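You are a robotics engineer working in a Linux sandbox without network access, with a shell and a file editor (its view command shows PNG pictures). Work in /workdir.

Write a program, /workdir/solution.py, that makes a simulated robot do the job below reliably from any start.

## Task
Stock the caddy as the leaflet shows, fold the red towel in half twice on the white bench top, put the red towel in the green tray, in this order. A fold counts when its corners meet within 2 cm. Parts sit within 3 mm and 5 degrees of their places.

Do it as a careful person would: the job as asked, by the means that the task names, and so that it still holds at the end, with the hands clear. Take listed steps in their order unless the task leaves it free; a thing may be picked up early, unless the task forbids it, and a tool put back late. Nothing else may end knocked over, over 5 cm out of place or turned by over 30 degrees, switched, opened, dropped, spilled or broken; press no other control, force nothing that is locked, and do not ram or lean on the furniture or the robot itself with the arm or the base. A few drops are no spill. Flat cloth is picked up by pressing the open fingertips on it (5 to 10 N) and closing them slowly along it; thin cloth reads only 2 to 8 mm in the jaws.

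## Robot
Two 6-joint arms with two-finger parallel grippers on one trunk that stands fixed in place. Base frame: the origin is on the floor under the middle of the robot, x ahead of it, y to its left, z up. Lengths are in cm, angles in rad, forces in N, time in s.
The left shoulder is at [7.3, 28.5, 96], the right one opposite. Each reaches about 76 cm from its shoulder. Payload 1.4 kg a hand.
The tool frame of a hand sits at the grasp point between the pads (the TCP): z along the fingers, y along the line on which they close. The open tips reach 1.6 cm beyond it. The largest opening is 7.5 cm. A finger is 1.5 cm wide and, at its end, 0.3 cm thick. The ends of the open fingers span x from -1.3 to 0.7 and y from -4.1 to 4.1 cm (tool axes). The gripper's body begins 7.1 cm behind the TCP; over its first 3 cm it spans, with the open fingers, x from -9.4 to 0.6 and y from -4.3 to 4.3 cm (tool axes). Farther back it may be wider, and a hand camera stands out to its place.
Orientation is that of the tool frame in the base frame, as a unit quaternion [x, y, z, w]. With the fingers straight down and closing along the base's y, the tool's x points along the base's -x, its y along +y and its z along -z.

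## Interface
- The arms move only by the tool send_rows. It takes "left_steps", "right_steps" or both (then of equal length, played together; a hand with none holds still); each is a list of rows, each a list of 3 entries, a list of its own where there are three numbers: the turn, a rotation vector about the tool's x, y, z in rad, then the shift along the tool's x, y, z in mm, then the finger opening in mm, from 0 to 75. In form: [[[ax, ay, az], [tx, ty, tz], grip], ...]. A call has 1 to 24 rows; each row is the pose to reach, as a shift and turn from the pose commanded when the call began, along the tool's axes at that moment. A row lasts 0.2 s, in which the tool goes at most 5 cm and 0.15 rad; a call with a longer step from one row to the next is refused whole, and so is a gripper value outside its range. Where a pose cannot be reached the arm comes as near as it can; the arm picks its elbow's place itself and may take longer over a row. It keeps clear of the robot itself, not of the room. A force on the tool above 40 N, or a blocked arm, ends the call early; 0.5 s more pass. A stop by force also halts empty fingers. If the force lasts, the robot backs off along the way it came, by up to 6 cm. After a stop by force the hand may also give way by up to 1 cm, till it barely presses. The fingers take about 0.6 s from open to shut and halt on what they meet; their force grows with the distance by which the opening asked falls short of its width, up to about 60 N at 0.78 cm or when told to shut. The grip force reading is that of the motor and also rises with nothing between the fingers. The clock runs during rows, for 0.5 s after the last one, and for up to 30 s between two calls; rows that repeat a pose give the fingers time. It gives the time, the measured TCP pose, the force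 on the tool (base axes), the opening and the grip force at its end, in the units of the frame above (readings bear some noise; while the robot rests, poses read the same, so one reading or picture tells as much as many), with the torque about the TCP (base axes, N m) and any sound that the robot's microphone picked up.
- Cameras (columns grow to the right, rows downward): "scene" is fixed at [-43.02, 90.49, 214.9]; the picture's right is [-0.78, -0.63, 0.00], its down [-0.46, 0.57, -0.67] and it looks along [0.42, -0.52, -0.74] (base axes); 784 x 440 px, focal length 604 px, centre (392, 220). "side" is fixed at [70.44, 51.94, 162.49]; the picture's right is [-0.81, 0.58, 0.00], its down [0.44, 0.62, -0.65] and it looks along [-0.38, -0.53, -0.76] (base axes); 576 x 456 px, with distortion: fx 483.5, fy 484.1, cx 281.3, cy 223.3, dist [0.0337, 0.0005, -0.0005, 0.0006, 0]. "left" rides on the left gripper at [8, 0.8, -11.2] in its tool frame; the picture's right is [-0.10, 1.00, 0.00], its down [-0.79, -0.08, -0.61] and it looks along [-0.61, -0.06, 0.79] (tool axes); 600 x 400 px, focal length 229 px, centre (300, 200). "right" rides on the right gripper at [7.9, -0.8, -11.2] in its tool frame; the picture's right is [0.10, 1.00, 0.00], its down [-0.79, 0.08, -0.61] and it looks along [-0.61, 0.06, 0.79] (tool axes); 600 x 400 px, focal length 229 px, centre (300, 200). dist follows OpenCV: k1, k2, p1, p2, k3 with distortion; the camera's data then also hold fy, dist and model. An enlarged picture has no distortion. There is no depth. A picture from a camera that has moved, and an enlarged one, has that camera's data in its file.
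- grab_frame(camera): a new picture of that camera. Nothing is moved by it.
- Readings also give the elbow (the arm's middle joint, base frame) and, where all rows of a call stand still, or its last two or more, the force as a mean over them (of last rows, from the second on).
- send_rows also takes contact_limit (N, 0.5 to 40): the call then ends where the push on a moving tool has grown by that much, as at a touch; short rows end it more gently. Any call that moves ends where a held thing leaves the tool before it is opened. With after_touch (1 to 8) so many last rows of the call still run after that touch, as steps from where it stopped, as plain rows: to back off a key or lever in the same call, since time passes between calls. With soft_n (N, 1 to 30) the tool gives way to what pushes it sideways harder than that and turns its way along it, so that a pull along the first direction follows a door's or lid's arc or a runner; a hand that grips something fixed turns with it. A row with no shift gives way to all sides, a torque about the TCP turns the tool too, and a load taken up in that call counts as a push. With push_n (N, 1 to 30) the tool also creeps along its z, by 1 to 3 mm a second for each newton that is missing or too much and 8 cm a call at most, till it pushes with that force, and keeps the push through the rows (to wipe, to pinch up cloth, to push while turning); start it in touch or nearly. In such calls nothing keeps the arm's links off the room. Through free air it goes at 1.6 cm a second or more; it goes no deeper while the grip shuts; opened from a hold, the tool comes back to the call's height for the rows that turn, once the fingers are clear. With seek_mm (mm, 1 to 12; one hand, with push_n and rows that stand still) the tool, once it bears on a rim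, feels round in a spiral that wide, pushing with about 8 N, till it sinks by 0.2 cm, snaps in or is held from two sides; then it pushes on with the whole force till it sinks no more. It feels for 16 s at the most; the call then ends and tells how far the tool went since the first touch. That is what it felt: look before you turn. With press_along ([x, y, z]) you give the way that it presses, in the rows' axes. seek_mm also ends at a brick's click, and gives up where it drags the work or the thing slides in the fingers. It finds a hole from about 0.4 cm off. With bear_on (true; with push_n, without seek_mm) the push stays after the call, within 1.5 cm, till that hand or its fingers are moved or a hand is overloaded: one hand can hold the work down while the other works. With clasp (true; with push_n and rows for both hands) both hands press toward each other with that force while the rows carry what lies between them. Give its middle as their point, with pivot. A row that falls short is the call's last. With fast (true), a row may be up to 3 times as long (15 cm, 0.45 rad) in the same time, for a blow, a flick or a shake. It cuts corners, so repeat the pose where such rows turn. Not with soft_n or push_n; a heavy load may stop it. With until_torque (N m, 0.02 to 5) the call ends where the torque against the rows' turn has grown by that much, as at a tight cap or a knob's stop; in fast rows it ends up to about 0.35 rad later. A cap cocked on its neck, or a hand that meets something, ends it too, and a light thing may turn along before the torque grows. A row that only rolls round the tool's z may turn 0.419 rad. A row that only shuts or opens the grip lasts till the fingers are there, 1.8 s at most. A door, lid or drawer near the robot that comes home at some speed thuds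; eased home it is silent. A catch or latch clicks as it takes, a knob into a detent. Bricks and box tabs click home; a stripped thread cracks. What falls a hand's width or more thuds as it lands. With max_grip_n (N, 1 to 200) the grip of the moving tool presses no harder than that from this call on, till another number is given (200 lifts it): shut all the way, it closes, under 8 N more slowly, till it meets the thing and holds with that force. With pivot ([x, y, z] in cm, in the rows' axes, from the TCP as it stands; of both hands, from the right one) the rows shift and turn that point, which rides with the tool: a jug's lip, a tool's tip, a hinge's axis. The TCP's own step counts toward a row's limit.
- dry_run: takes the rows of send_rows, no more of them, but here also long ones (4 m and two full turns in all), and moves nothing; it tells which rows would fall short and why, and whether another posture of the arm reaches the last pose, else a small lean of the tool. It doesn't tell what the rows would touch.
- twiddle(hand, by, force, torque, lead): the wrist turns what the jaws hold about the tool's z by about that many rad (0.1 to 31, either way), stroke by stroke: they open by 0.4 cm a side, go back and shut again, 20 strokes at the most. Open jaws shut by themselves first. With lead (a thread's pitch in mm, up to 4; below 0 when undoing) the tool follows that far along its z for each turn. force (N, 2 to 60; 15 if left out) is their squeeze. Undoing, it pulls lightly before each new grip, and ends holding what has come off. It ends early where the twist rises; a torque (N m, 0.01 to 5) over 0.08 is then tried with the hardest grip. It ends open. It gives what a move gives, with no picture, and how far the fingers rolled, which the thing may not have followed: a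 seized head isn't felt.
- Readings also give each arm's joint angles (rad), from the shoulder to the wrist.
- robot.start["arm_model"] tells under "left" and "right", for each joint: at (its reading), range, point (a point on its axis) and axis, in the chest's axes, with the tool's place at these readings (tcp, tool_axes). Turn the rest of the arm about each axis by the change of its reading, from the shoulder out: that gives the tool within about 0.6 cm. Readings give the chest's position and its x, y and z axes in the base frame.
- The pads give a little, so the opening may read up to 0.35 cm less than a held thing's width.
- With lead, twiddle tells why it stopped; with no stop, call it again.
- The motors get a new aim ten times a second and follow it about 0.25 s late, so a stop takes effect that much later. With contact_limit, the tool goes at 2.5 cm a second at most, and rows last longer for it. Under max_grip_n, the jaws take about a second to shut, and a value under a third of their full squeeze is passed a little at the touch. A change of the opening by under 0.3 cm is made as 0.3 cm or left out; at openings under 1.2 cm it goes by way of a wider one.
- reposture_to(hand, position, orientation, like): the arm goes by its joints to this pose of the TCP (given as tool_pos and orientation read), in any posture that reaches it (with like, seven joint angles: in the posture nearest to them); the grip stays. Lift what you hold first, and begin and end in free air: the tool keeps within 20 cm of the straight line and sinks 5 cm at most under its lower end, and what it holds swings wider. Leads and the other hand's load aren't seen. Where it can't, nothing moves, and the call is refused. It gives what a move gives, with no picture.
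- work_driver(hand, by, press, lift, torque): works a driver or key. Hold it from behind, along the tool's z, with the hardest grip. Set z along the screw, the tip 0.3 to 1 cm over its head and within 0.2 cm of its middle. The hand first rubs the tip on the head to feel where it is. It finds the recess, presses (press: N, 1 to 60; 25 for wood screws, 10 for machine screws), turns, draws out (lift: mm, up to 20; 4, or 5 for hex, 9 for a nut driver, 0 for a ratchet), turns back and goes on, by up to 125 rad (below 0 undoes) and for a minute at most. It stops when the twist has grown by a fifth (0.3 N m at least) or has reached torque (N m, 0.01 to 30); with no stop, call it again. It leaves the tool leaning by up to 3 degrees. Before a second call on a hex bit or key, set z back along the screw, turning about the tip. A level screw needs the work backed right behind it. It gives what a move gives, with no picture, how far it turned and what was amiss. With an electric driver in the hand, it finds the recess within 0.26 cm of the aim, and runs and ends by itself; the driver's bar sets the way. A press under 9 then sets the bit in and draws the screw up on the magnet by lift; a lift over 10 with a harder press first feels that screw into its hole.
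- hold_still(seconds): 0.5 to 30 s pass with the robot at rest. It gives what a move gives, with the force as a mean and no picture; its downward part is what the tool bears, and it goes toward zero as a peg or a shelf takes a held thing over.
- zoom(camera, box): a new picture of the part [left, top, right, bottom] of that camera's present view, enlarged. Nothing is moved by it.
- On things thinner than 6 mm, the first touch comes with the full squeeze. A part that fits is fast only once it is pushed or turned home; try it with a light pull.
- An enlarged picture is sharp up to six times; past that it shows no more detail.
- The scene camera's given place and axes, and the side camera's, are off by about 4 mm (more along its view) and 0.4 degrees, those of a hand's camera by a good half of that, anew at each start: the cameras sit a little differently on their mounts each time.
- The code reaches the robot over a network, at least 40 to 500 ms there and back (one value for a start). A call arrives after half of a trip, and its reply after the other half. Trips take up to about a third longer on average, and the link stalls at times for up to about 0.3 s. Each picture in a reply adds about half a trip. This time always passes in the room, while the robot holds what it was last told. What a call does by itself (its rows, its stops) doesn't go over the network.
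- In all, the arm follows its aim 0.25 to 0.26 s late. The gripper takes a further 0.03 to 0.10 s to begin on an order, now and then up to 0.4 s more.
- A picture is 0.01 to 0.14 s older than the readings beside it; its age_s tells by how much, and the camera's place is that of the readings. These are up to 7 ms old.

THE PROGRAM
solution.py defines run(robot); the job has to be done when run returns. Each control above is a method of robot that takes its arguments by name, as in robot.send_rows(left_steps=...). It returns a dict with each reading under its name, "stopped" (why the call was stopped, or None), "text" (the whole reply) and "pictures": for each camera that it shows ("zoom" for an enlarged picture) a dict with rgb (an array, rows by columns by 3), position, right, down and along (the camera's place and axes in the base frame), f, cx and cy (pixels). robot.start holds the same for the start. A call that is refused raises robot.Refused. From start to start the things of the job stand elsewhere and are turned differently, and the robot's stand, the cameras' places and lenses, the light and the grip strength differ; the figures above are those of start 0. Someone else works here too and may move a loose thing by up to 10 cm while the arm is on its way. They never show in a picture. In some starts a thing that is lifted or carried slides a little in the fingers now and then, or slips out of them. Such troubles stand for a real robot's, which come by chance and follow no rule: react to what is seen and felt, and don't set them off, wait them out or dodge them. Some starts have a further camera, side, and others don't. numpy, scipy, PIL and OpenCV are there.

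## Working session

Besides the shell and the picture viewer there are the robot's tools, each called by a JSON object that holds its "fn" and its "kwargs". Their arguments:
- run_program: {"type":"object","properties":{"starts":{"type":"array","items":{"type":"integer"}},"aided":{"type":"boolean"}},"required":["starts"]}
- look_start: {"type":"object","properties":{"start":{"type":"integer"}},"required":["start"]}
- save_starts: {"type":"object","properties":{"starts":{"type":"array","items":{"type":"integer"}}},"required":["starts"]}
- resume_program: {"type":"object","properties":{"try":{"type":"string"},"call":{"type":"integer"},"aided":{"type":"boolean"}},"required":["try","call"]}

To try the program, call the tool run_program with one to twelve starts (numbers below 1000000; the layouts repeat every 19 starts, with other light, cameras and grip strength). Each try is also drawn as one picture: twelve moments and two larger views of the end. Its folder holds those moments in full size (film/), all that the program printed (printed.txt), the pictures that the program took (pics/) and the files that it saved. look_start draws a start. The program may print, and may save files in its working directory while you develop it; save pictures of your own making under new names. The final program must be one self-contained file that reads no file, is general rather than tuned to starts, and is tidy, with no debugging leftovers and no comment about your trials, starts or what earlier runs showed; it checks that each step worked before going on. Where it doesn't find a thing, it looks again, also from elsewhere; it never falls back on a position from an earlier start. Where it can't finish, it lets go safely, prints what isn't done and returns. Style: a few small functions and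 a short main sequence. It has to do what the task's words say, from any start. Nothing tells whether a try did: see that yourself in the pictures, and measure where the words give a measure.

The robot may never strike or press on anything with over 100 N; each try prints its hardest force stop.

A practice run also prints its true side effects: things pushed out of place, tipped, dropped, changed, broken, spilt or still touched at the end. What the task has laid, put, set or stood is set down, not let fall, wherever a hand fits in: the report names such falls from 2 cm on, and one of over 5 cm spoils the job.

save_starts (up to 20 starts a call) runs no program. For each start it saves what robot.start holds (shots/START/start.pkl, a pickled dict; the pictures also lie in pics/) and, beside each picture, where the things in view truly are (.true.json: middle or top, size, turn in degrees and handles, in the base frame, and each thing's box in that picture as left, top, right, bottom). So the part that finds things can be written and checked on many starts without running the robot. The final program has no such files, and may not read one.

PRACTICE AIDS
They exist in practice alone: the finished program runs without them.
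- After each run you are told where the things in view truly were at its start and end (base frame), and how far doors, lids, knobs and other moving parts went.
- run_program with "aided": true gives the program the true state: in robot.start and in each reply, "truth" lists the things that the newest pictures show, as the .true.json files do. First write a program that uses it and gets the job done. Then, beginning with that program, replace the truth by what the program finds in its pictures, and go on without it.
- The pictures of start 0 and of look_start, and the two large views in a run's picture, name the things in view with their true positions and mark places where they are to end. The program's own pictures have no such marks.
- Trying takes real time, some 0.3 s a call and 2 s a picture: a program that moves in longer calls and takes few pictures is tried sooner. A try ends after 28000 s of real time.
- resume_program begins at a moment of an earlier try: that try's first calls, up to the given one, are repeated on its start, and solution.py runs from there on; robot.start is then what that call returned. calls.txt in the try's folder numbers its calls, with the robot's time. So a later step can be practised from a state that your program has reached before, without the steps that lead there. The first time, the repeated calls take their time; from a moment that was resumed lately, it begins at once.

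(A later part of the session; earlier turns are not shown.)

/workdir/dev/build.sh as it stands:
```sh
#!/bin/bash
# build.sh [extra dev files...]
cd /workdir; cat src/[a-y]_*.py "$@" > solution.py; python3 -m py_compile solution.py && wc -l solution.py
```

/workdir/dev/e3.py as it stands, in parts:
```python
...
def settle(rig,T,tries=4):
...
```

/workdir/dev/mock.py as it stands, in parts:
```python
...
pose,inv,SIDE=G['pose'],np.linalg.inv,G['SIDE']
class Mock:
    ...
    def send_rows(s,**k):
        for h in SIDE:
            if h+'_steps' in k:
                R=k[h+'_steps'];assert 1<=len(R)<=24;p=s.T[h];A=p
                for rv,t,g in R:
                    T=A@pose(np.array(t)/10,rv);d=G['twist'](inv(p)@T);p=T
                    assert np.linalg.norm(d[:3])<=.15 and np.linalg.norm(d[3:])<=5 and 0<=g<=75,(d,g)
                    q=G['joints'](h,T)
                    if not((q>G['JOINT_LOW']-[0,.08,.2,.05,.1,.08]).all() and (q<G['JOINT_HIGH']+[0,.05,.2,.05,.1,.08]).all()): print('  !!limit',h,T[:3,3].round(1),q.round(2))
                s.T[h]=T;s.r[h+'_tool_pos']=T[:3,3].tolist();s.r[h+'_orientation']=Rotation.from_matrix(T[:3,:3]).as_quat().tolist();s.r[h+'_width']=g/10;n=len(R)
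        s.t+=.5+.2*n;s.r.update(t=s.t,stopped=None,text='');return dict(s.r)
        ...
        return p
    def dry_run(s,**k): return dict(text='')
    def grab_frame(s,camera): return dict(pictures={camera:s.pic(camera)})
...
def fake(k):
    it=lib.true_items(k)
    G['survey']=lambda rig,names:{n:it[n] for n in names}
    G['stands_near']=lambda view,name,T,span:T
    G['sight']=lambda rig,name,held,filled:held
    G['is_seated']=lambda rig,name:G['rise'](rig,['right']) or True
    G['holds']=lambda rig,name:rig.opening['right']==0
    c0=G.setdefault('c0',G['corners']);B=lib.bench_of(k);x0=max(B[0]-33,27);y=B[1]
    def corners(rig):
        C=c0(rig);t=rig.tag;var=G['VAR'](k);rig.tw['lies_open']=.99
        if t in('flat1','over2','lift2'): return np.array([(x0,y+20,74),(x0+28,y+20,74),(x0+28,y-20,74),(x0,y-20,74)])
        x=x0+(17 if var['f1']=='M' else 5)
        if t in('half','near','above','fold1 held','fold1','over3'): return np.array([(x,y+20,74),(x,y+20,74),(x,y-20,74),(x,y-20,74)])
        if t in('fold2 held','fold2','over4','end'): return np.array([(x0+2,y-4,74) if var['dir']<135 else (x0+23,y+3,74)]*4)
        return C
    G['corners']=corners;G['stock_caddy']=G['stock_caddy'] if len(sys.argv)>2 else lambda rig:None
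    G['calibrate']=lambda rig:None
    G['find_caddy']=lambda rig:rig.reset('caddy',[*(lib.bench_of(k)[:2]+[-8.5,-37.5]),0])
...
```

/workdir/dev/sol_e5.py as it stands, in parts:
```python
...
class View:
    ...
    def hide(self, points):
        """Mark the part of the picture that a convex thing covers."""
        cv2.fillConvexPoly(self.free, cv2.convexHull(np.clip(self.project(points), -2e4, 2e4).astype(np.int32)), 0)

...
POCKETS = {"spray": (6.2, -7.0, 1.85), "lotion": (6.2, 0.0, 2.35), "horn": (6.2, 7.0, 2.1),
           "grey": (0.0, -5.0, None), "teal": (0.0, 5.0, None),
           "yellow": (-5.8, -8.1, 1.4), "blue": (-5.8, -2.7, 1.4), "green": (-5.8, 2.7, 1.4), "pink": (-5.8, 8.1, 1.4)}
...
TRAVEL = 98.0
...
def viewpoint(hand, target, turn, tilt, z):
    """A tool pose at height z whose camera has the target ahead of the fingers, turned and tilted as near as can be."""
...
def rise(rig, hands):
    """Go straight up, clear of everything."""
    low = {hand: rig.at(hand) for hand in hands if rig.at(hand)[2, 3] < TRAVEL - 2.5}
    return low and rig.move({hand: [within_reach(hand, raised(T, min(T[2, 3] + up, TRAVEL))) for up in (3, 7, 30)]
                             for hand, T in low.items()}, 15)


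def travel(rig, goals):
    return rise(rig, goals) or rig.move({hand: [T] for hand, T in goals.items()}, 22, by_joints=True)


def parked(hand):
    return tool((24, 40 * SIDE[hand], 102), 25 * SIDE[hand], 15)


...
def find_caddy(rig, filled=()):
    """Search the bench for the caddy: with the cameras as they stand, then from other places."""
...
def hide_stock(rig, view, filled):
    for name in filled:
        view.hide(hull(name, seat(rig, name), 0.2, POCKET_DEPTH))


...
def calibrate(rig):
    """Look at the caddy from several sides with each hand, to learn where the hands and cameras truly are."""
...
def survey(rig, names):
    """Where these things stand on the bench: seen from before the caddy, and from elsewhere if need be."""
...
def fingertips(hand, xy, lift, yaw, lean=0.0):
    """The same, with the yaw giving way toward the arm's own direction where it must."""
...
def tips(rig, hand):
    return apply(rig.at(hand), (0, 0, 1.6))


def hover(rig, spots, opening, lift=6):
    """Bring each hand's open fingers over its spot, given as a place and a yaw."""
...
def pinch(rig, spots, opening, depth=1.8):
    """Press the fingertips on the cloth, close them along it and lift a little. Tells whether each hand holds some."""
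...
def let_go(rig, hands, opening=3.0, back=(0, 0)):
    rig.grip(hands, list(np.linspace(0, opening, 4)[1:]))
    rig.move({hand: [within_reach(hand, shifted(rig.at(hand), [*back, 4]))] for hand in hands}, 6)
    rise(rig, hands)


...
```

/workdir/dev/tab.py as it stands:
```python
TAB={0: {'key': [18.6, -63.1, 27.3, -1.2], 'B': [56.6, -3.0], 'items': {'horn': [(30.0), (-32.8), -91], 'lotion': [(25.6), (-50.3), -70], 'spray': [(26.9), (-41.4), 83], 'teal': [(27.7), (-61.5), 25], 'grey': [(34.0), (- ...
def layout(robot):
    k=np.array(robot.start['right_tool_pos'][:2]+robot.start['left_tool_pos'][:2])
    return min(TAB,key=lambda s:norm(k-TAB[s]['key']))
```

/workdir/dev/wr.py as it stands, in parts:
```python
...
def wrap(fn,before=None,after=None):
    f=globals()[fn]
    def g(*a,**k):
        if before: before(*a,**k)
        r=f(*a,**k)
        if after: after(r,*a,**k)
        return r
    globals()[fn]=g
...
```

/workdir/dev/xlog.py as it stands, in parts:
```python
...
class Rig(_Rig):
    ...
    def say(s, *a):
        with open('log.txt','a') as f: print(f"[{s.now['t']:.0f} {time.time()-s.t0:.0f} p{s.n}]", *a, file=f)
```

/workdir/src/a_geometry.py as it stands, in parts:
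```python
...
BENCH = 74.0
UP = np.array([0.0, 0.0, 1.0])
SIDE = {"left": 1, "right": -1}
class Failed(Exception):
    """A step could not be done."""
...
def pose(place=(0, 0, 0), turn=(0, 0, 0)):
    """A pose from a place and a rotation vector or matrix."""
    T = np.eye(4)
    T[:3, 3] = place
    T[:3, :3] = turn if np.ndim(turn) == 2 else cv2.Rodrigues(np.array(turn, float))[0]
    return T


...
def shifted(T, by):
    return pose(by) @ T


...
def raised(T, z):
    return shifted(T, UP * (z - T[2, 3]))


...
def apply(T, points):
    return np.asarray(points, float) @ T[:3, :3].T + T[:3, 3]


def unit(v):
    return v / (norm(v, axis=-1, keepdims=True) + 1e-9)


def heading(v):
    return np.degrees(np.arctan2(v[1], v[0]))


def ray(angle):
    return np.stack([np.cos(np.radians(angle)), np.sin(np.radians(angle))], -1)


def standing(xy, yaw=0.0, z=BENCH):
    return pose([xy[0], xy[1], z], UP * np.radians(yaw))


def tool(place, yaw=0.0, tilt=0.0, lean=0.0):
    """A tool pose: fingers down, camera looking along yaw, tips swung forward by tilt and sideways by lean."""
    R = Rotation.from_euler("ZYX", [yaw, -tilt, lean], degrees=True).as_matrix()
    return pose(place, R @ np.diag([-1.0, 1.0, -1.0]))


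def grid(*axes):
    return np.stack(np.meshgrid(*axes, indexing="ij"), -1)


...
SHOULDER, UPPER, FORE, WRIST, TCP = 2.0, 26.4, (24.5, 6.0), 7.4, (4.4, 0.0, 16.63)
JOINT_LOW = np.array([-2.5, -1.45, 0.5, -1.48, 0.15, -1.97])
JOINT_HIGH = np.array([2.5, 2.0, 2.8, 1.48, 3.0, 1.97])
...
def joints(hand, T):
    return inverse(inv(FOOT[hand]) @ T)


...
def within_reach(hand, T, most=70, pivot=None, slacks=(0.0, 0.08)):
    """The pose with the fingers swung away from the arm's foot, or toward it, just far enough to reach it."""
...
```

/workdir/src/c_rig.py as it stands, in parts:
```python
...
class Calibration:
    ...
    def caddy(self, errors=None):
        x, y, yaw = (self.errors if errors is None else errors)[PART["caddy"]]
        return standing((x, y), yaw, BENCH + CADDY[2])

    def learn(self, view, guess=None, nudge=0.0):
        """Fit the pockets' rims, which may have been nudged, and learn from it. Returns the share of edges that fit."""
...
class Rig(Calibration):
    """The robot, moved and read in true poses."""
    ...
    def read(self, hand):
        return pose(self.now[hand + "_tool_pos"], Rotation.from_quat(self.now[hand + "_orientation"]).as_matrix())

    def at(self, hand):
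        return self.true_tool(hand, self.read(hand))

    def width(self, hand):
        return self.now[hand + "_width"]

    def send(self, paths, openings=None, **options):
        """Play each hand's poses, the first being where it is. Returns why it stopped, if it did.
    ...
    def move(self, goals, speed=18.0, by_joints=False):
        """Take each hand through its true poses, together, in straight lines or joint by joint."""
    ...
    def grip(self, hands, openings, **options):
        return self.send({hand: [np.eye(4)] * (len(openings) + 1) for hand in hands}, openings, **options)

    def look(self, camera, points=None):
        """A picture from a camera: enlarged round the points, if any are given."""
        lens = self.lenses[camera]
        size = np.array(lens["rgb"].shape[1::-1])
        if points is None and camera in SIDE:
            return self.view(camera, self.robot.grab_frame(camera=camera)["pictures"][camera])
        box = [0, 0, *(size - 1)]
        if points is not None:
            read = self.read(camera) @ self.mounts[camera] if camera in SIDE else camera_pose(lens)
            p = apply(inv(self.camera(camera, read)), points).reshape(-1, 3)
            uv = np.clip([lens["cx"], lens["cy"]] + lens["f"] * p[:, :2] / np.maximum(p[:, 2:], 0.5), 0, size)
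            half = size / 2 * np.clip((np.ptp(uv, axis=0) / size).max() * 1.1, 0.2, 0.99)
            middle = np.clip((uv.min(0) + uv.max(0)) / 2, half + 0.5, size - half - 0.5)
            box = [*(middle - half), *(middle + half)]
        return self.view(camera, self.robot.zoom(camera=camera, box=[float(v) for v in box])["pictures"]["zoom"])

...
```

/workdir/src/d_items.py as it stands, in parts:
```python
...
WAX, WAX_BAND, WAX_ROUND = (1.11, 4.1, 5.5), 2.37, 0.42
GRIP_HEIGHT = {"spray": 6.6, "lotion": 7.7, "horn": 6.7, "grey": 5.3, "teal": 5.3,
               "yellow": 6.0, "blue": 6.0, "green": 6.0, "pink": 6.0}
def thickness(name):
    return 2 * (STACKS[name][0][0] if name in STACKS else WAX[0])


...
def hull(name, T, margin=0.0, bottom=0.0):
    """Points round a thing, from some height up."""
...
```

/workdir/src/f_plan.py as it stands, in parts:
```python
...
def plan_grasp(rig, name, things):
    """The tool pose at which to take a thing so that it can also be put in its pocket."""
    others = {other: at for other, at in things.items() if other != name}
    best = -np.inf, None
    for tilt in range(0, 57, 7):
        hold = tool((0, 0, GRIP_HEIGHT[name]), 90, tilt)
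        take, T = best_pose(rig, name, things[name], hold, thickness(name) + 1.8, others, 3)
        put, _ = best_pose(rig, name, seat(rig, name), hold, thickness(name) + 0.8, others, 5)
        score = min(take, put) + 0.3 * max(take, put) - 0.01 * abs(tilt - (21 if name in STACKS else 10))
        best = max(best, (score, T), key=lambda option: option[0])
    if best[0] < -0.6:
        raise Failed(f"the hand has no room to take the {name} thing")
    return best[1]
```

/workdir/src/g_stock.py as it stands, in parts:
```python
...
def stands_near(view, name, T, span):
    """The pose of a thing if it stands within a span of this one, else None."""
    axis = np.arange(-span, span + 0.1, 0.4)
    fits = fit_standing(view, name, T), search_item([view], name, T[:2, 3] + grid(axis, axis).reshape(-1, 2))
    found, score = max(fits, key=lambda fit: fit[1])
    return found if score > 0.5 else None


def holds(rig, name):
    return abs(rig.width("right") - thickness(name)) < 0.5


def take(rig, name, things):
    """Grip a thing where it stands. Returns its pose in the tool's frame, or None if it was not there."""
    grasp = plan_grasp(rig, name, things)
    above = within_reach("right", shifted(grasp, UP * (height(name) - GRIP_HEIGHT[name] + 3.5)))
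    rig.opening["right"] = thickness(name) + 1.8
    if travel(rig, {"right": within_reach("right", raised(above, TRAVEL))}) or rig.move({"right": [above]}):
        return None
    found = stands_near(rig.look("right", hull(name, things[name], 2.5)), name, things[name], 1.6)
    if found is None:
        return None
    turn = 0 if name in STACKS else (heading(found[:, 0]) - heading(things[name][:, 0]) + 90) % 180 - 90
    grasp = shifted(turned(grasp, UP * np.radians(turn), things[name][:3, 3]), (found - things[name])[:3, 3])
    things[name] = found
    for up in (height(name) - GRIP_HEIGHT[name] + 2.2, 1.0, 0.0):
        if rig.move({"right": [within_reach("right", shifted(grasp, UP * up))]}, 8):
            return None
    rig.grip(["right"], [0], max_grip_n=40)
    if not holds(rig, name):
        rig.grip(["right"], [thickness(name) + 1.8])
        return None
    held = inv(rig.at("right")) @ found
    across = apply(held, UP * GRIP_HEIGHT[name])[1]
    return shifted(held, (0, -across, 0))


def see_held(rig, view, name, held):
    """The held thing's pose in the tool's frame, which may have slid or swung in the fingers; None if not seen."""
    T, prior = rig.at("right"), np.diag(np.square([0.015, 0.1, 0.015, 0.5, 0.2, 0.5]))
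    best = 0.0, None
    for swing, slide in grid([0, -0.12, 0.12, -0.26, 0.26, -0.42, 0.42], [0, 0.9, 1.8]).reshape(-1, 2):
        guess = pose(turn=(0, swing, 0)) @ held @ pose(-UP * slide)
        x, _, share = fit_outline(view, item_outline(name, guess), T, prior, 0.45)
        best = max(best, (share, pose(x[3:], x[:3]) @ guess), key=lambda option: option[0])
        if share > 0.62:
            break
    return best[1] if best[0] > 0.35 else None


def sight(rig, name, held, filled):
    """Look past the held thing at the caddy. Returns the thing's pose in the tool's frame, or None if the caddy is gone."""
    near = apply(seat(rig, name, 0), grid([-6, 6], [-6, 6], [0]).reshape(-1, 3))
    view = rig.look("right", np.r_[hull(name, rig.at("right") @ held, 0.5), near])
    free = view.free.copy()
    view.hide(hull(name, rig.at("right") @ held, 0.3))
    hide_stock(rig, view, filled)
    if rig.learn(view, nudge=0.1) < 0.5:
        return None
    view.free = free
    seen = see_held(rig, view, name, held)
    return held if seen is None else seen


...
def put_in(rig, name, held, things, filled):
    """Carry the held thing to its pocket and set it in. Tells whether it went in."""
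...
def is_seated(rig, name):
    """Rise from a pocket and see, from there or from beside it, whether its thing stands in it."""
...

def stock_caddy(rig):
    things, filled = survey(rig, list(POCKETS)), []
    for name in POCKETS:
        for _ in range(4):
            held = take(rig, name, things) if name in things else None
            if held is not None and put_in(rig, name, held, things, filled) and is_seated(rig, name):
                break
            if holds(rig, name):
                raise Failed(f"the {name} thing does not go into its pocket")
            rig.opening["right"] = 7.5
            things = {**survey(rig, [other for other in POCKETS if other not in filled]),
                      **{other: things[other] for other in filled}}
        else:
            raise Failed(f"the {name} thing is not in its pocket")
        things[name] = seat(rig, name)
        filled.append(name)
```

View /workdir/v/a.png

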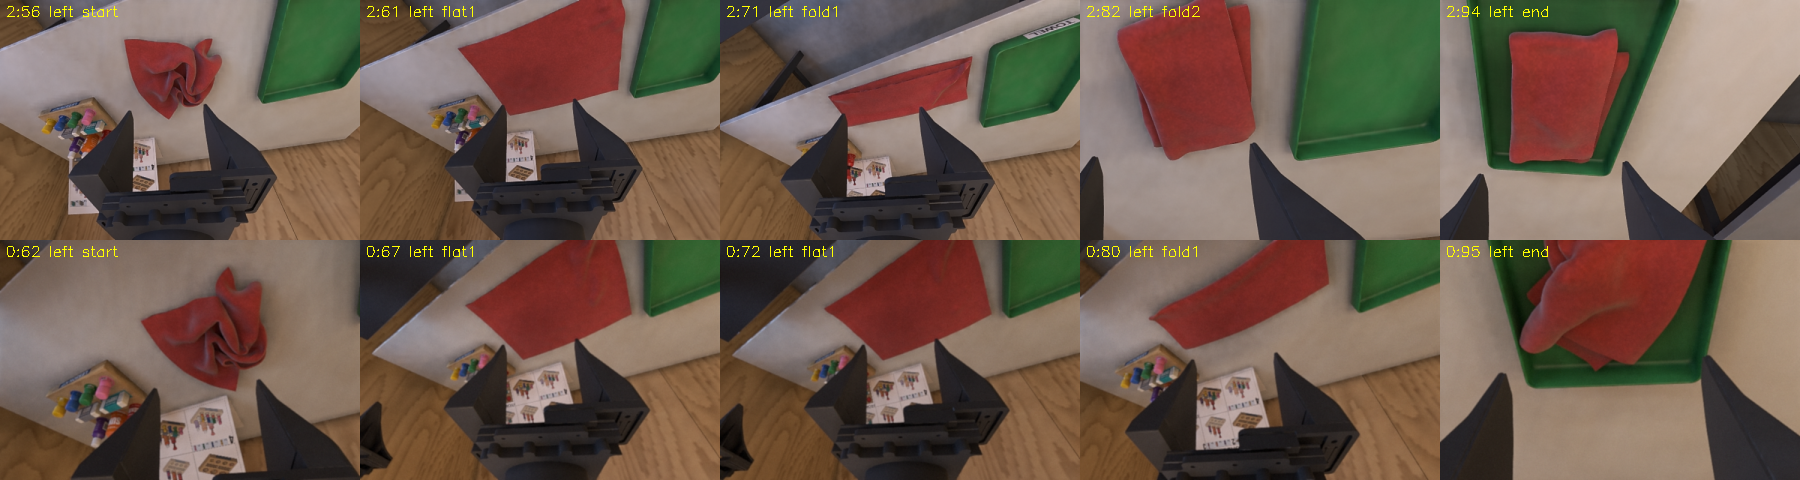

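View /workdir/start0/pics/000_scene.png

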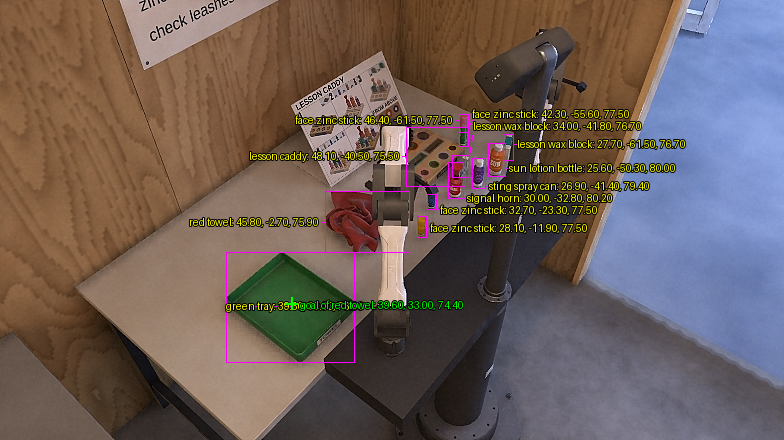

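```bash
cd /workdir; python3 - <<'E'
import re
def sub(f,a,b):
    s=open(f).read();assert s.count(a)==1,(f,a);open(f,'w').write(s.replace(a,b))
sub('src/a_geometry.py','JOINT_LOW = np.array([-2.5, -1.45, 0.5,','JOINT_LOW = np.array([-2.5, -1.45, 0.6,')
sub('src/c_rig.py','''        lens = self.lenses[camera]
        size =''','''        if camera in SIDE and joints(camera, self.read(camera))[2] < 0.9:
            self.now = self.robot.hold_still(seconds=2)
        lens = self.lenses[camera]
        size =''')
sub('src/c_rig.py','''"""A picture from a camera: enlarged round the points, if any are given."""''','''"""A picture from a camera, enlarged round the points if any are given. A stretched arm gets time to settle."""''')
sub('src/d_items.py','"horn": 6.7, "grey": 5.3, "teal": 5.3,','"horn": 6.1, "grey": 4.9, "teal": 4.9,')
sub('src/f_plan.py','best[0] < -0.6','best[0] < -1.0')
sub('src/g_stock.py','''def holds(rig, name):
    return abs(rig.width("right") - thickness(name)) < 0.5
''','''def holds(rig):
    return rig.opening["right"] == 0 and rig.width("right") > 1.0


def look_again(rig, name, T):
    """Where a thing stands now, seen from a little farther off; None if it is not near its old pose."""
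    travel(rig, {"right": viewpoint("right", T[:3, 3], 0, 12, TRAVEL)})
    return stands_near(rig.look("right", hull(name, T, 6)), name, T, 4)
''')
sub('src/g_stock.py','''    if found is None:
        return None
    turn =''','''    if found is None:
        found = look_again(rig, name, things[name])
        if found is None or norm((found - things[name])[:2, 3]) > 1.6:
            return None
        rig.move({"right": [within_reach("right", raised(above, TRAVEL))]}, by_joints=True)
    turn =''')
sub('src/g_stock.py','''    if not holds(rig, name):
        rig.grip(["right"], [thickness(name) + 1.8])''','''    if abs(rig.width("right") - thickness(name)) > 0.5:
        rig.grip(["right"], [thickness(name) + 1.8])''')
s=open('src/g_stock.py').read().replace('holds(rig, name)','holds(rig)');open('src/g_stock.py','w').write(s)
sub('src/g_stock.py','[0, 0.9, 1.8])','[0, 0.8, 1.6, 2.4])')
sub('src/g_stock.py','''    view = rig.look("right", np.r_[hull(name, rig.at("right") @ held, 0.5), near])
    free = view.free.copy()
    view.hide(hull(name, rig.at("right") @ held, 0.3))
    hide_stock(rig, view, filled)
    if rig.learn(view, nudge=0.1) < 0.5:
        return None
    view.free = free
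    seen = see_held(rig, view, name, held)
    return held if seen is None else seen
''','''    for nudge in (0.1, 0.3):
        view = rig.look("right", np.r_[hull(name, rig.at("right") @ held, 0.5), near])
        free = view.free.copy()
        view.hide(hull(name, rig.at("right") @ held, 0.3))
        hide_stock(rig, view, filled)
        if rig.learn(view, nudge=nudge) > 0.5:
            view.free = free
            seen = see_held(rig, view, name, held)
            return held if seen is None else seen
    return None
''')
sub('src/g_stock.py','''def stock_caddy(rig):
    things, filled = survey(rig, list(POCKETS)), []
    for name in POCKETS:
        for _ in range(4):
            held = take(rig, name, things) if name in things else None
            if held is not None and put_in(rig, name, held, things, filled) and is_seated(rig, name):
                break
            if holds(rig):
                raise Failed(f"the {name} thing does not go into its pocket")
            rig.opening''','''def put_back(rig, name, grasp):
    """Stand the held thing where it was taken; it may have slid down in the fingers, so go gently."""
    travel(rig, {"right": within_reach("right", raised(grasp, TRAVEL))})
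    rig.move({"right": [within_reach("right", shifted(grasp, UP * 3))]}, 10)
    rig.move({"right": [within_reach("right", shifted(grasp, -UP * 0.3))]}, 3)
    rig.grip(["right"], [thickness(name) + 1.8] * 2)


def stock(rig, name, things, filled):
    """One try at taking a thing to its pocket. Tells whether it now stands there."""
    held = take(rig, name, things) if name in things else None
    if held is None:
        return False
    grasp = rig.at("right")
    try:
        return put_in(rig, name, held, things, filled) and is_seated(rig, name)
    finally:
        if holds(rig):
            put_back(rig, name, grasp)


def stock_caddy(rig, names=POCKETS):
    things, filled = survey(rig, list(POCKETS)), []
    for name in names:
        for _ in range(4):
            if stock(rig, name, things, filled):
                break
            rise(rig, ["right"])
            rig.opening''')
E
cat >> dev/wr.py <<'E'
wrap('look_again',None,lambda r,rig,name,T:rig.say('LOOKAGAIN',name,None if r is None else (r-T)[:2,3]))
wrap('put_back',lambda rig,name,g:rig.say('PUTBACK',name))
E
cat > dev/e6.py <<'E'

def corners(rig):
    t=[t for t in rig.now['truth'] if t['name']=='red towel']
    if t: rig.tw=t[0]
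    return apply(rig.off,rig.tw['own_corners'])
def report(rig,tag,cams=()):
    C=corners(rig);rig.tag=tag;rig.extra=dict(off=rig.off)
    for c in cams:
        if c in rig.lenses: rig.look(c,None if c in SIDE else grid([C[:,0].min()-14,C[:,0].max()+14],[C[:,1].min()-20,C[:,1].max()+20],[74,max(80,tips(rig,'left')[2] if rig.width('left')<2.5 else 0)]).reshape(-1,3))
    C=corners(rig);rig.say(tag,'w',rig.width('left'),rig.width('right'),' | '.join(' '.join('%.1f'%v for v in c) for c in C),rig.tw['lies_open'],rig.tw['top_z'],'tips',*[tips(rig,h).round(1) for h in SIDE if rig.width(h)<2.5])
    return C
def overview(rig,tag,m=None,hands=SIDE):
    C=corners(rig);m=np.array([(C[:,0].min()+C[:,0].max())/2,C[:,1].mean(),74]) if m is None else np.r_[m,74]
    for h in SIDE: rig.opening[h]=7.5
    P={h:viewpoint(h,m+[0,SIDE[h]*6*(len(hands)-1),0],0,8,108) if h in hands else parked(h) for h in SIDE}
    travel(rig,P);return report(rig,tag,(*hands,'side'))
def lay_path(L,lam,drag=1.):
    return [(L+2+5*drag,L+3,0),(L+1+3*drag,L-1,0),(L-3,L-5,.3*lam),(L*.42,L*.36,.7*lam),(2.5,3.2,lam),(0,1.6,lam)]
def holding(hand,xy,lift,yaw,lean=0):
    tip=np.array([*xy[:2],BENCH+lift]);T=tool((0,0,0),yaw,4,lean)
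    return within_reach(hand,shifted(T,tip-apply(T,(0,0,1.6))),pivot=tip)
def spread_of(C): return max(norm((a-b)[:2]) for a in C for b in C)
def x_spread(rig,B,var):
    yc=B[1]-1;x0=max(B[0]-33,27);Y={'left':-45,'right':45}
    def both(x,z,w,lean=0): return {h:fingertips(h,(x,yc+SIDE[h]*w/2),z,Y[h],SIDE[h]*lean) for h in SIDE}
    def run_(L,speed=11): return rig.move({h:[l[h] for l in L] for h in SIDE},speed)
    C=overview(rig,'start');m=np.array(apply(rig.off,rig.tw['centre']))
    travel(rig,{'right':parked('right')})
    for h,k,ins,op in (('left',0,1.0,3.6),('right',3,1.6,4.0)):
        C=corners(rig);d=unit((m-C[k])[:2]);xy=C[k][:2]+ins*d;sp={h:(xy,np.clip(heading(d),-50,35))}
        hover(rig,sp,op);report(rig,'over '+h,(h,))
        pinch(rig,sp,op);report(rig,'pinched '+h)
        if h=='left': rig.move({h:[holding(h,xy,3,0,-40)]},8)
    run_([both(x0+6,16,min(33,norm(tips(rig,'left')-tips(rig,'right'))+8)),both(x0+8,31,33)])
    for k in range(7):
        a=norm(tips(rig,'left')-tips(rig,'right'));run_([both(x0+8,31,a+1.4)],5);b=norm(tips(rig,'left')-tips(rig,'right'))
        if b-a<.7 or b>38.2: break
    w=b-.5;run_([both(x0+8,31,b-1.2)],5);report(rig,'hang1',('side',))
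    xt=min(B[0]+2,66);xe=max(24,B[0]-34)
    run_([both(xt+2,30.5,w)]);run_([both(xt-4,26,w),both(xe+20,20,w),both(xe+10,9.5,w),both(xe+3.5,3,w),both(xe,1,w)]);report(rig,'laid1')
    let_go(rig,SIDE,3,(-1.5,0));return overview(rig,'flat1')
def x_fold1(rig,B,var,C):
    yc=B[1]-1;xB=max(B[0]-33,29.5)
    def both(x,z,w,lean=0): return {h:fingertips(h,(x,yc+SIDE[h]*w/2),z,-90*SIDE[h],SIDE[h]*lean) for h in SIDE}
    def run_(L,speed=11): return rig.move({h:[l[h] for l in L] for h in SIDE},speed)
    u=unit((C[0]-C[3])[:2]);v=np.array([u[1],-u[0]])
    if rig.tw['lies_open']>.975 and min(norm(C[0]-C[1]),norm(C[2]-C[3]))>28: E={'left':(C[0]+C[1])[:2]/2,'right':(C[2]+C[3])[:2]/2}
    else: E={'left':C[0,:2]+14.5*v,'right':C[3,:2]+14.5*v};rig.say('not flat')
    G={h:(E[h]-SIDE[h]*u*1.6+.4*v,heading(-SIDE[h]*u)) for h in SIDE};w=norm(E['left']-E['right'])-3.2
    hover(rig,G,4.5);pinch(rig,G,4.5);report(rig,'lift2')
    xm=(E['left'][0]+E['right'][0])/2;run_([both(xm,8,w),both(xm,17,w)],8);report(rig,'hang2',('side',))
    run_([both(xB+1+d,z,w,l) for d,z,l in lay_path(13,30)],9);report(rig,'fold1 held')
    let_go(rig,SIDE,4.5,(-4,0))
    C=overview(rig,'fold1',(xB+7,yc));rig.say('F1',(C[0]-C[1]).round(1),(C[3]-C[2]).round(1));return C
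def x_fold2(rig,B,var,C):
    s=var['s'];first,second=('left','right')[::s];op=var['op2']
    L=C[:2].mean(0)[:2];R=C[2:].mean(0)[:2];u=unit(L-R);v=np.array([u[1],-u[0]]);yaw=heading(v)
    m=(L+R)/2-s*.6*u;P={'left':m-1.7*v,'right':m-12.9*v}
    travel(rig,{h:parked(h) for h in SIDE})
    sp={first:(P[first],yaw)};hover(rig,sp,op);report(rig,'over3',(first,));pinch(rig,sp,op)
    rig.move({first:[holding(first,P[first],2.5,yaw,-s*50)]},8);report(rig,'lift3a')
    sp={second:(P[second],yaw)};rig.opening[second]=op
    travel(rig,{second:holding(second,P[second]-s*u*8,16,yaw,s*15)});rig.move({second:[fingertips(second,P[second],5,yaw)]},10);report(rig,'over3b',(second,))
    pinch(rig,sp,op);report(rig,'lift3b',('side',))
    def two(c,z,yaw,l1,l2,w=var['w2']): return {h:holding(h,c+SIDE[h]*w/2*ray(yaw),z,yaw,-s*l1 if h==first else s*l2) for h in SIDE}
    def run_(L,speed=9): return rig.move({h:[l[h] for l in L] for h in SIDE},speed)
    c=(P['left']+P['right'])/2
    run_([two(c,10,yaw,40,10),two(c,23,yaw,35,20)]);report(rig,'hang3',('side','left','right'))
    E=np.array([c[0],np.clip(10,B[1]+4,B[1]+12) if s>0 else np.clip(-10,B[1]-14,B[1]-6)]);a=np.array([0,s])
    run_([two(E-a*d,z,0,35+l/2,20-l*2/3) for d,z,l in lay_path(19,30,var['drag'])]);report(rig,'fold2 held',('side',))
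    rig.grip(SIDE,[1.5,3,4.5,5]);rig.move({h:[within_reach(h,shifted(rig.at(h),[*(a*(4 if h==first else 1)),4]))] for h in SIDE},6)
    rig.move({h:[within_reach(h,shifted(rig.at(h),[0,8*SIDE[h],12]))] for h in SIDE},12);rise(rig,SIDE)
    C=overview(rig,'fold2',E-a*10);rig.say('F2 %.1f'%spread_of(C),(C-C.mean(0)).round(1).tolist());return C
def x_transfer(rig,B,var,C):
    s=var['s'];kind,off,lam,op=var['t'];K=C.mean(0)[:2];h='left';travel(rig,{'right':parked('right')})
    a=np.array([0,-s])*(-1 if kind=='A' else 1)       # outward from the gripped end
    G=K+[-off,0]+(a*19.5 if kind=='A' else 0);sg=int(a[1])
    if kind in 'AD':
        def face(depth,z,w):
            c=np.r_[-a*np.cos(np.radians(lam)),np.sin(np.radians(lam))];t=np.r_[G-a*depth,z]+c*(w/2+.3)
            return fingertips(h,t[:2],t[2],0,-sg*lam)
        rig.opening[h]=op;travel(rig,{h:face(-3,14,op)});rig.move({h:[face(-3,2,op)]},10);rig.move({h:[face(-2.5,-.7,op)]},5)
        d=.5 if lam>25 else -.5
        rig.move({h:[face(d,-.7,op)]},4);report(rig,'under4',(h,))
        W=list(np.arange(op-.7,1.3,-.7));T0=rig.read(h);F0=face(d,0,op)
        rig.send({h:[T0]+[shifted(T0,(face(d+.3*(op-w),0,w)-F0)[:3,3]) for w in W+W[-1:]]},W+[0]);yaw=0
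    else:
        d=unit(np.array([-.8,s*1.])) if kind=='C' else -a
        yaw=heading(d);sp={h:(G+d*(2.6 if kind=='C' else 1.8),yaw)};hover(rig,sp,op);report(rig,'under4',(h,));pinch(rig,sp,op);lam=0
    report(rig,'pinch4',(h,))
    p=tips(rig,h)[:2];rig.move({h:[holding(h,p-a*d_,z,yaw,-sg*lam*f) for d_,z,f in ((1,5,.8),(7,13,.4),(13,27,0))]},8)
    report(rig,'lift4',('side',))
    tr=B[:2]+[-17,36];a2=ray(180);turn=90*sg
    E=tr+[-9.3,(7.3-off)*sg*(1 if kind!='C' else .75)]
    P=[holding(h,E-a2*d,z+.4,yaw+turn,-sg*l*(kind in 'AD')) for d,z,l in [(21.5,26,0),(21,20,0)]+lay_path(19,28,.2)[2:]]
    rig.move({h:[holding(h,(tips(rig,h)[:2]+tr+[10,0])/2,27,yaw+turn/2)]+P[:1]},12);report(rig,'hang5',('side',))
    rig.move({h:P[1:]},8);report(rig,'tray held',('side',))
    let_go(rig,[h],4.5,a2*1.5);C=overview(rig,'end',tr,['left']);rig.say('END %.1f'%spread_of(C),(C-C.mean(0)).round(1).tolist(),'K',C.mean(0)[:2]-tr)
def x_towel(rig,s,var):
    B=apply(rig.off,[*TAB[s]['B'],74])
    C=x_spread(rig,B,var);C=x_fold1(rig,B,var,C);C=x_fold2(rig,B,var,C);x_transfer(rig,B,var,C)
ST=[18,2,0,15,9,12,14,7,3,4,6,8]
def VAR(s):
    i=ST.index(s%19)
    s_,t=[(-1,('D',5,30,7)),(1,('A',7.3,30,7)),(-1,('D',7.3,15,6)),(1,('D',5,15,6)),(1,('E',5,0,5.5)),(-1,('C',0,0,6.5))][i%6]
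    return dict(s=s_,t=t,op2=[5.5,6.5][i//6],w2=[11.2,10.6][i//3%2],drag=[1,.5][i//2%2])
def run(robot):
    rig=Rig(robot);s=layout(robot)
    try:
        rig.tag='find';find_caddy(rig);rig.tag='cal';calibrate(rig)
        rig.off=rig.caddy()@inv(standing(np.add(TAB[s]['B'],[-8.5,-37.5]),0,77));rig.say('layout',s,VAR(s),rig.off[:2,3])
        try: stock_caddy(rig);rig.say('STOCKED')
        except Failed as e: rig.say('FAILED',e)
        travel(rig,{'right':parked('right')});x_towel(rig,s,VAR(s))
    except Exception: rig.say(traceback.format_exc())
E
python3 - <<'E'
s=open('/workdir/dev/mock.py').read()
s=s.replace("    def dry_run(s,**k)","    def hold_still(s,seconds): return dict(s.r)\n    def dry_run(s,**k)")
s=s.replace("lambda rig,name:rig.opening['right']==0","lambda rig:rig.opening['right']==0")
a=s.index("        if t in('flat1'");b=s.index("        return C\n")
s=s[:a]+'''        xe=max(24,B[0]-34)-1;xB=max(B[0]-33,29.5)
        if t in('flat1','lift2'): return np.array([(xe,y+19.5,74),(xe+29,y+19.5,74),(xe+29,y-21.5,74),(xe,y-21.5,74)])
        x=xB+14.6
        if t in('fold1 held','fold1','over3'): return np.array([(x,y+19.5,74),(x,y+19.5,74),(x,y-21.5,74),(x,y-21.5,74)])
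        if t in('fold2 held','fold2','over4','end'): return np.array([(x,np.clip(10,y+4,y+12)-19 if var['s']>0 else np.clip(-10,y-14,y-6)+19,74)]*4)
'''+s[b:]
s=s.replace("s.r[h+'_width']=g/10","s.r[h+'_width']=g/10 or s.r.get('fakew',0)")
s=s.replace("    G['corners']=corners;","    tk=G.setdefault('tk',G['take']);G['take']=lambda rig,name,things:(rig.robot.r.update(fakew=G['thickness'](name)),tk(rig,name,things))[1]\n    G['corners']=corners;")
open('/workdir/dev/mock.py','w').write(s)
E
dev/build.sh dev/xlog.py dev/tab.py dev/wr.py dev/e6.py; cd dev; python3 mock.py "[18,2,0,15,9,12,14,7,3,4,6,8]" 2>&1 | grep -v layout | head -120
```

```text
1293 solution.py
[0 0 p0] STOCKED
[147 1 p28] Traceback (most recent call last):
  File "solution.py", line 1292, in run
    travel(rig,{'right':parked('right')});x_towel(rig,s,VAR(s))
                                          ~~~~~~~^^^^^^^^^^^^^^
  File "solution.py", line 1279, in x_towel
    C=x_spread(rig,B,var);C=x_fold1(rig,B,var,C);C=x_fold2(rig,B,var,C);x_transfer(rig,B,var,C)
                                                                        ~~~~~~~~~~^^^^^^^^^^^^^
  File "solution.py", line 1276, in x_transfer
                                 ~~~~~~~~^^^^^^^^^^^^^^^^^^^^^^^
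  File "solution.py", line 1193, in overview
    P={h:viewpoint(h,m+[0,SIDE[h]*6*(len(hands)-1),0],0,8,108) if h in hands else parked(h) for h in SIDE}
         ~~~~~~~~~^^^^^^^^^^^^^^^^^^^^^^^^^^^^^^^^^^^^^^^^^^^^
  File "solution.py", line 721, in viewpoint
    raise Failed(f"the {hand} hand finds no place from which to see {np.round(target)}")
Failed: the left hand finds no place from which to see [35. 43. 74.]

[0 0 p0] STOCKED
[0 0 p0] STOCKED
[0 0 p0] STOCKED
[0 0 p0] STOCKED
[130 1 p25] Traceback (most recent call last):
  File "solution.py", line 1292, in run
    travel(rig,{'right':parked('right')});x_towel(rig,s,VAR(s))
                                          ~~~~~~~^^^^^^^^^^^^^^
  File "solution.py", line 1279, in x_towel
    C=x_spread(rig,B,var);C=x_fold1(rig,B,var,C);C=x_fold2(rig,B,var,C);x_transfer(rig,B,var,C)
                                                                        ~~~~~~~~~~^^^^^^^^^^^^^
  File "solution.py", line 1269, in x_transfer
    p=tips(rig,h)[:2];rig.move({h:[holding(h,p-a*d_,z,yaw,-sg*lam*f) for d_,z,f in ((1,5,.8),(7,13,.4),(13,27,0))]},8)
                                   ~~~~~~~^^^^^^^^^^^^^^^^^^^^^^^^^^
  File "solution.py", line 1199, in holding
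    return within_reach(hand,shifted(T,tip-apply(T,(0,0,1.6))),pivot=tip)
  File "solution.py", line 138, in within_reach
    raise Failed(f"{T[:3, 3].round()} is out of the {hand} hand's reach")
Failed: [43. -5. 81.] is out of the left hand's reach

[0 0 p0] STOCKED
[0 0 p0] STOCKED
[0 0 p0] STOCKED
[0 0 p0] STOCKED
[0 0 p0] STOCKED
[0 0 p0] STOCKED
[130 1 p25] Traceback (most recent call last):
  File "solution.py", line 1292, in run
    travel(rig,{'right':parked('right')});x_towel(rig,s,VAR(s))
                                          ~~~~~~~^^^^^^^^^^^^^^
  File "solution.py", line 1279, in x_towel
    C=x_spread(rig,B,var);C=x_fold1(rig,B,var,C);C=x_fold2(rig,B,var,C);x_transfer(rig,B,var,C)
                                                                        ~~~~~~~~~~^^^^^^^^^^^^^
  File "solution.py", line 1269, in x_transfer
    p=tips(rig,h)[:2];rig.move({h:[holding(h,p-a*d_,z,yaw,-sg*lam*f) for d_,z,f in ((1,5,.8),(7,13,.4),(13,27,0))]},8)
                                   ~~~~~~~^^^^^^^^^^^^^^^^^^^^^^^^^^
  File "solution.py", line 1199, in holding
    return within_reach(hand,shifted(T,tip-apply(T,(0,0,1.6))),pivot=tip)
  File "solution.py", line 138, in within_reach
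    raise Failed(f"{T[:3, 3].round()} is out of the {hand} hand's reach")
Failed: [39. -5. 81.] is out of the left hand's reach

[0 0 p0] STOCKED
===== 18
===== 2
===== 0
===== 15
===== 9
===== 12
===== 14
===== 7
===== 3
===== 4
===== 6
===== 8
```

```bash
cd /workdir; python3 - <<'E'
def sub(f,a,b):
    s=open(f).read();assert s.count(a)==1,(f,a);open(f,'w').write(s.replace(a,b))
sub('dev/e6.py',"    return within_reach(hand,shifted(T,tip-apply(T,(0,0,1.6))),pivot=tip)","    try: return within_reach(hand,shifted(T,tip-apply(T,(0,0,1.6))),pivot=tip)\n    except Failed: return fingertips(hand,xy,lift,yaw,lean)")
sub('dev/e6.py',"0,8,108) if h","0,8,108 if len(hands)>1 else 101) if h")
E
dev/build.sh dev/xlog.py dev/tab.py dev/wr.py dev/e6.py; cd dev; python3 mock.py "[18,2,0,15,9,12,14,7,3,4,6,8]" 1 2>&1 | grep -v "layout\|take \|sight\|lower\|seated\|survey" | head -60
```

```text
1294 solution.py
[202 8 p9] STOCKED
[202 7 p9] STOCKED
[203 8 p9] STOCKED
[202 7 p9] STOCKED
[197 8 p9] STOCKED
[202 8 p9] STOCKED
[199 7 p9] STOCKED
[208 8 p9] STOCKED
[200 7 p9] STOCKED
[200 8 p9] STOCKED
[200 8 p9] STOCKED
[204 7 p9] STOCKED
===== 18
===== 2
===== 0
===== 15
===== 9
  !!limit left [ 45.8  13.1 102.6] [-0.25  0.57  0.93  1.53  1.44 -1.57]
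  !!limit left [ 46.6  15.1 102.6] [-0.21  0.59  0.89  1.54  1.48 -1.45]
  !!limit left [ 47.5  17.  102.6] [-0.18  0.61  0.85  1.54  1.51 -1.32]
===== 12
===== 14
===== 7
===== 3
===== 4
===== 6
  !!limit left [ 41.   13.8 102.7] [-0.26  0.45  1.12  1.54  1.43 -1.4 ]
  !!limit left [ 41.7  16.  102.6] [-0.22  0.45  1.1   1.54  1.48 -1.29]
  !!limit left [ 42.3  18.2 102.6] [-0.18  0.46  1.08  1.54  1.52 -1.18]
===== 8
```

```bash
cp /workdir/solution.py /workdir/dev/sol_e6.py
```

```text
(no output)
```

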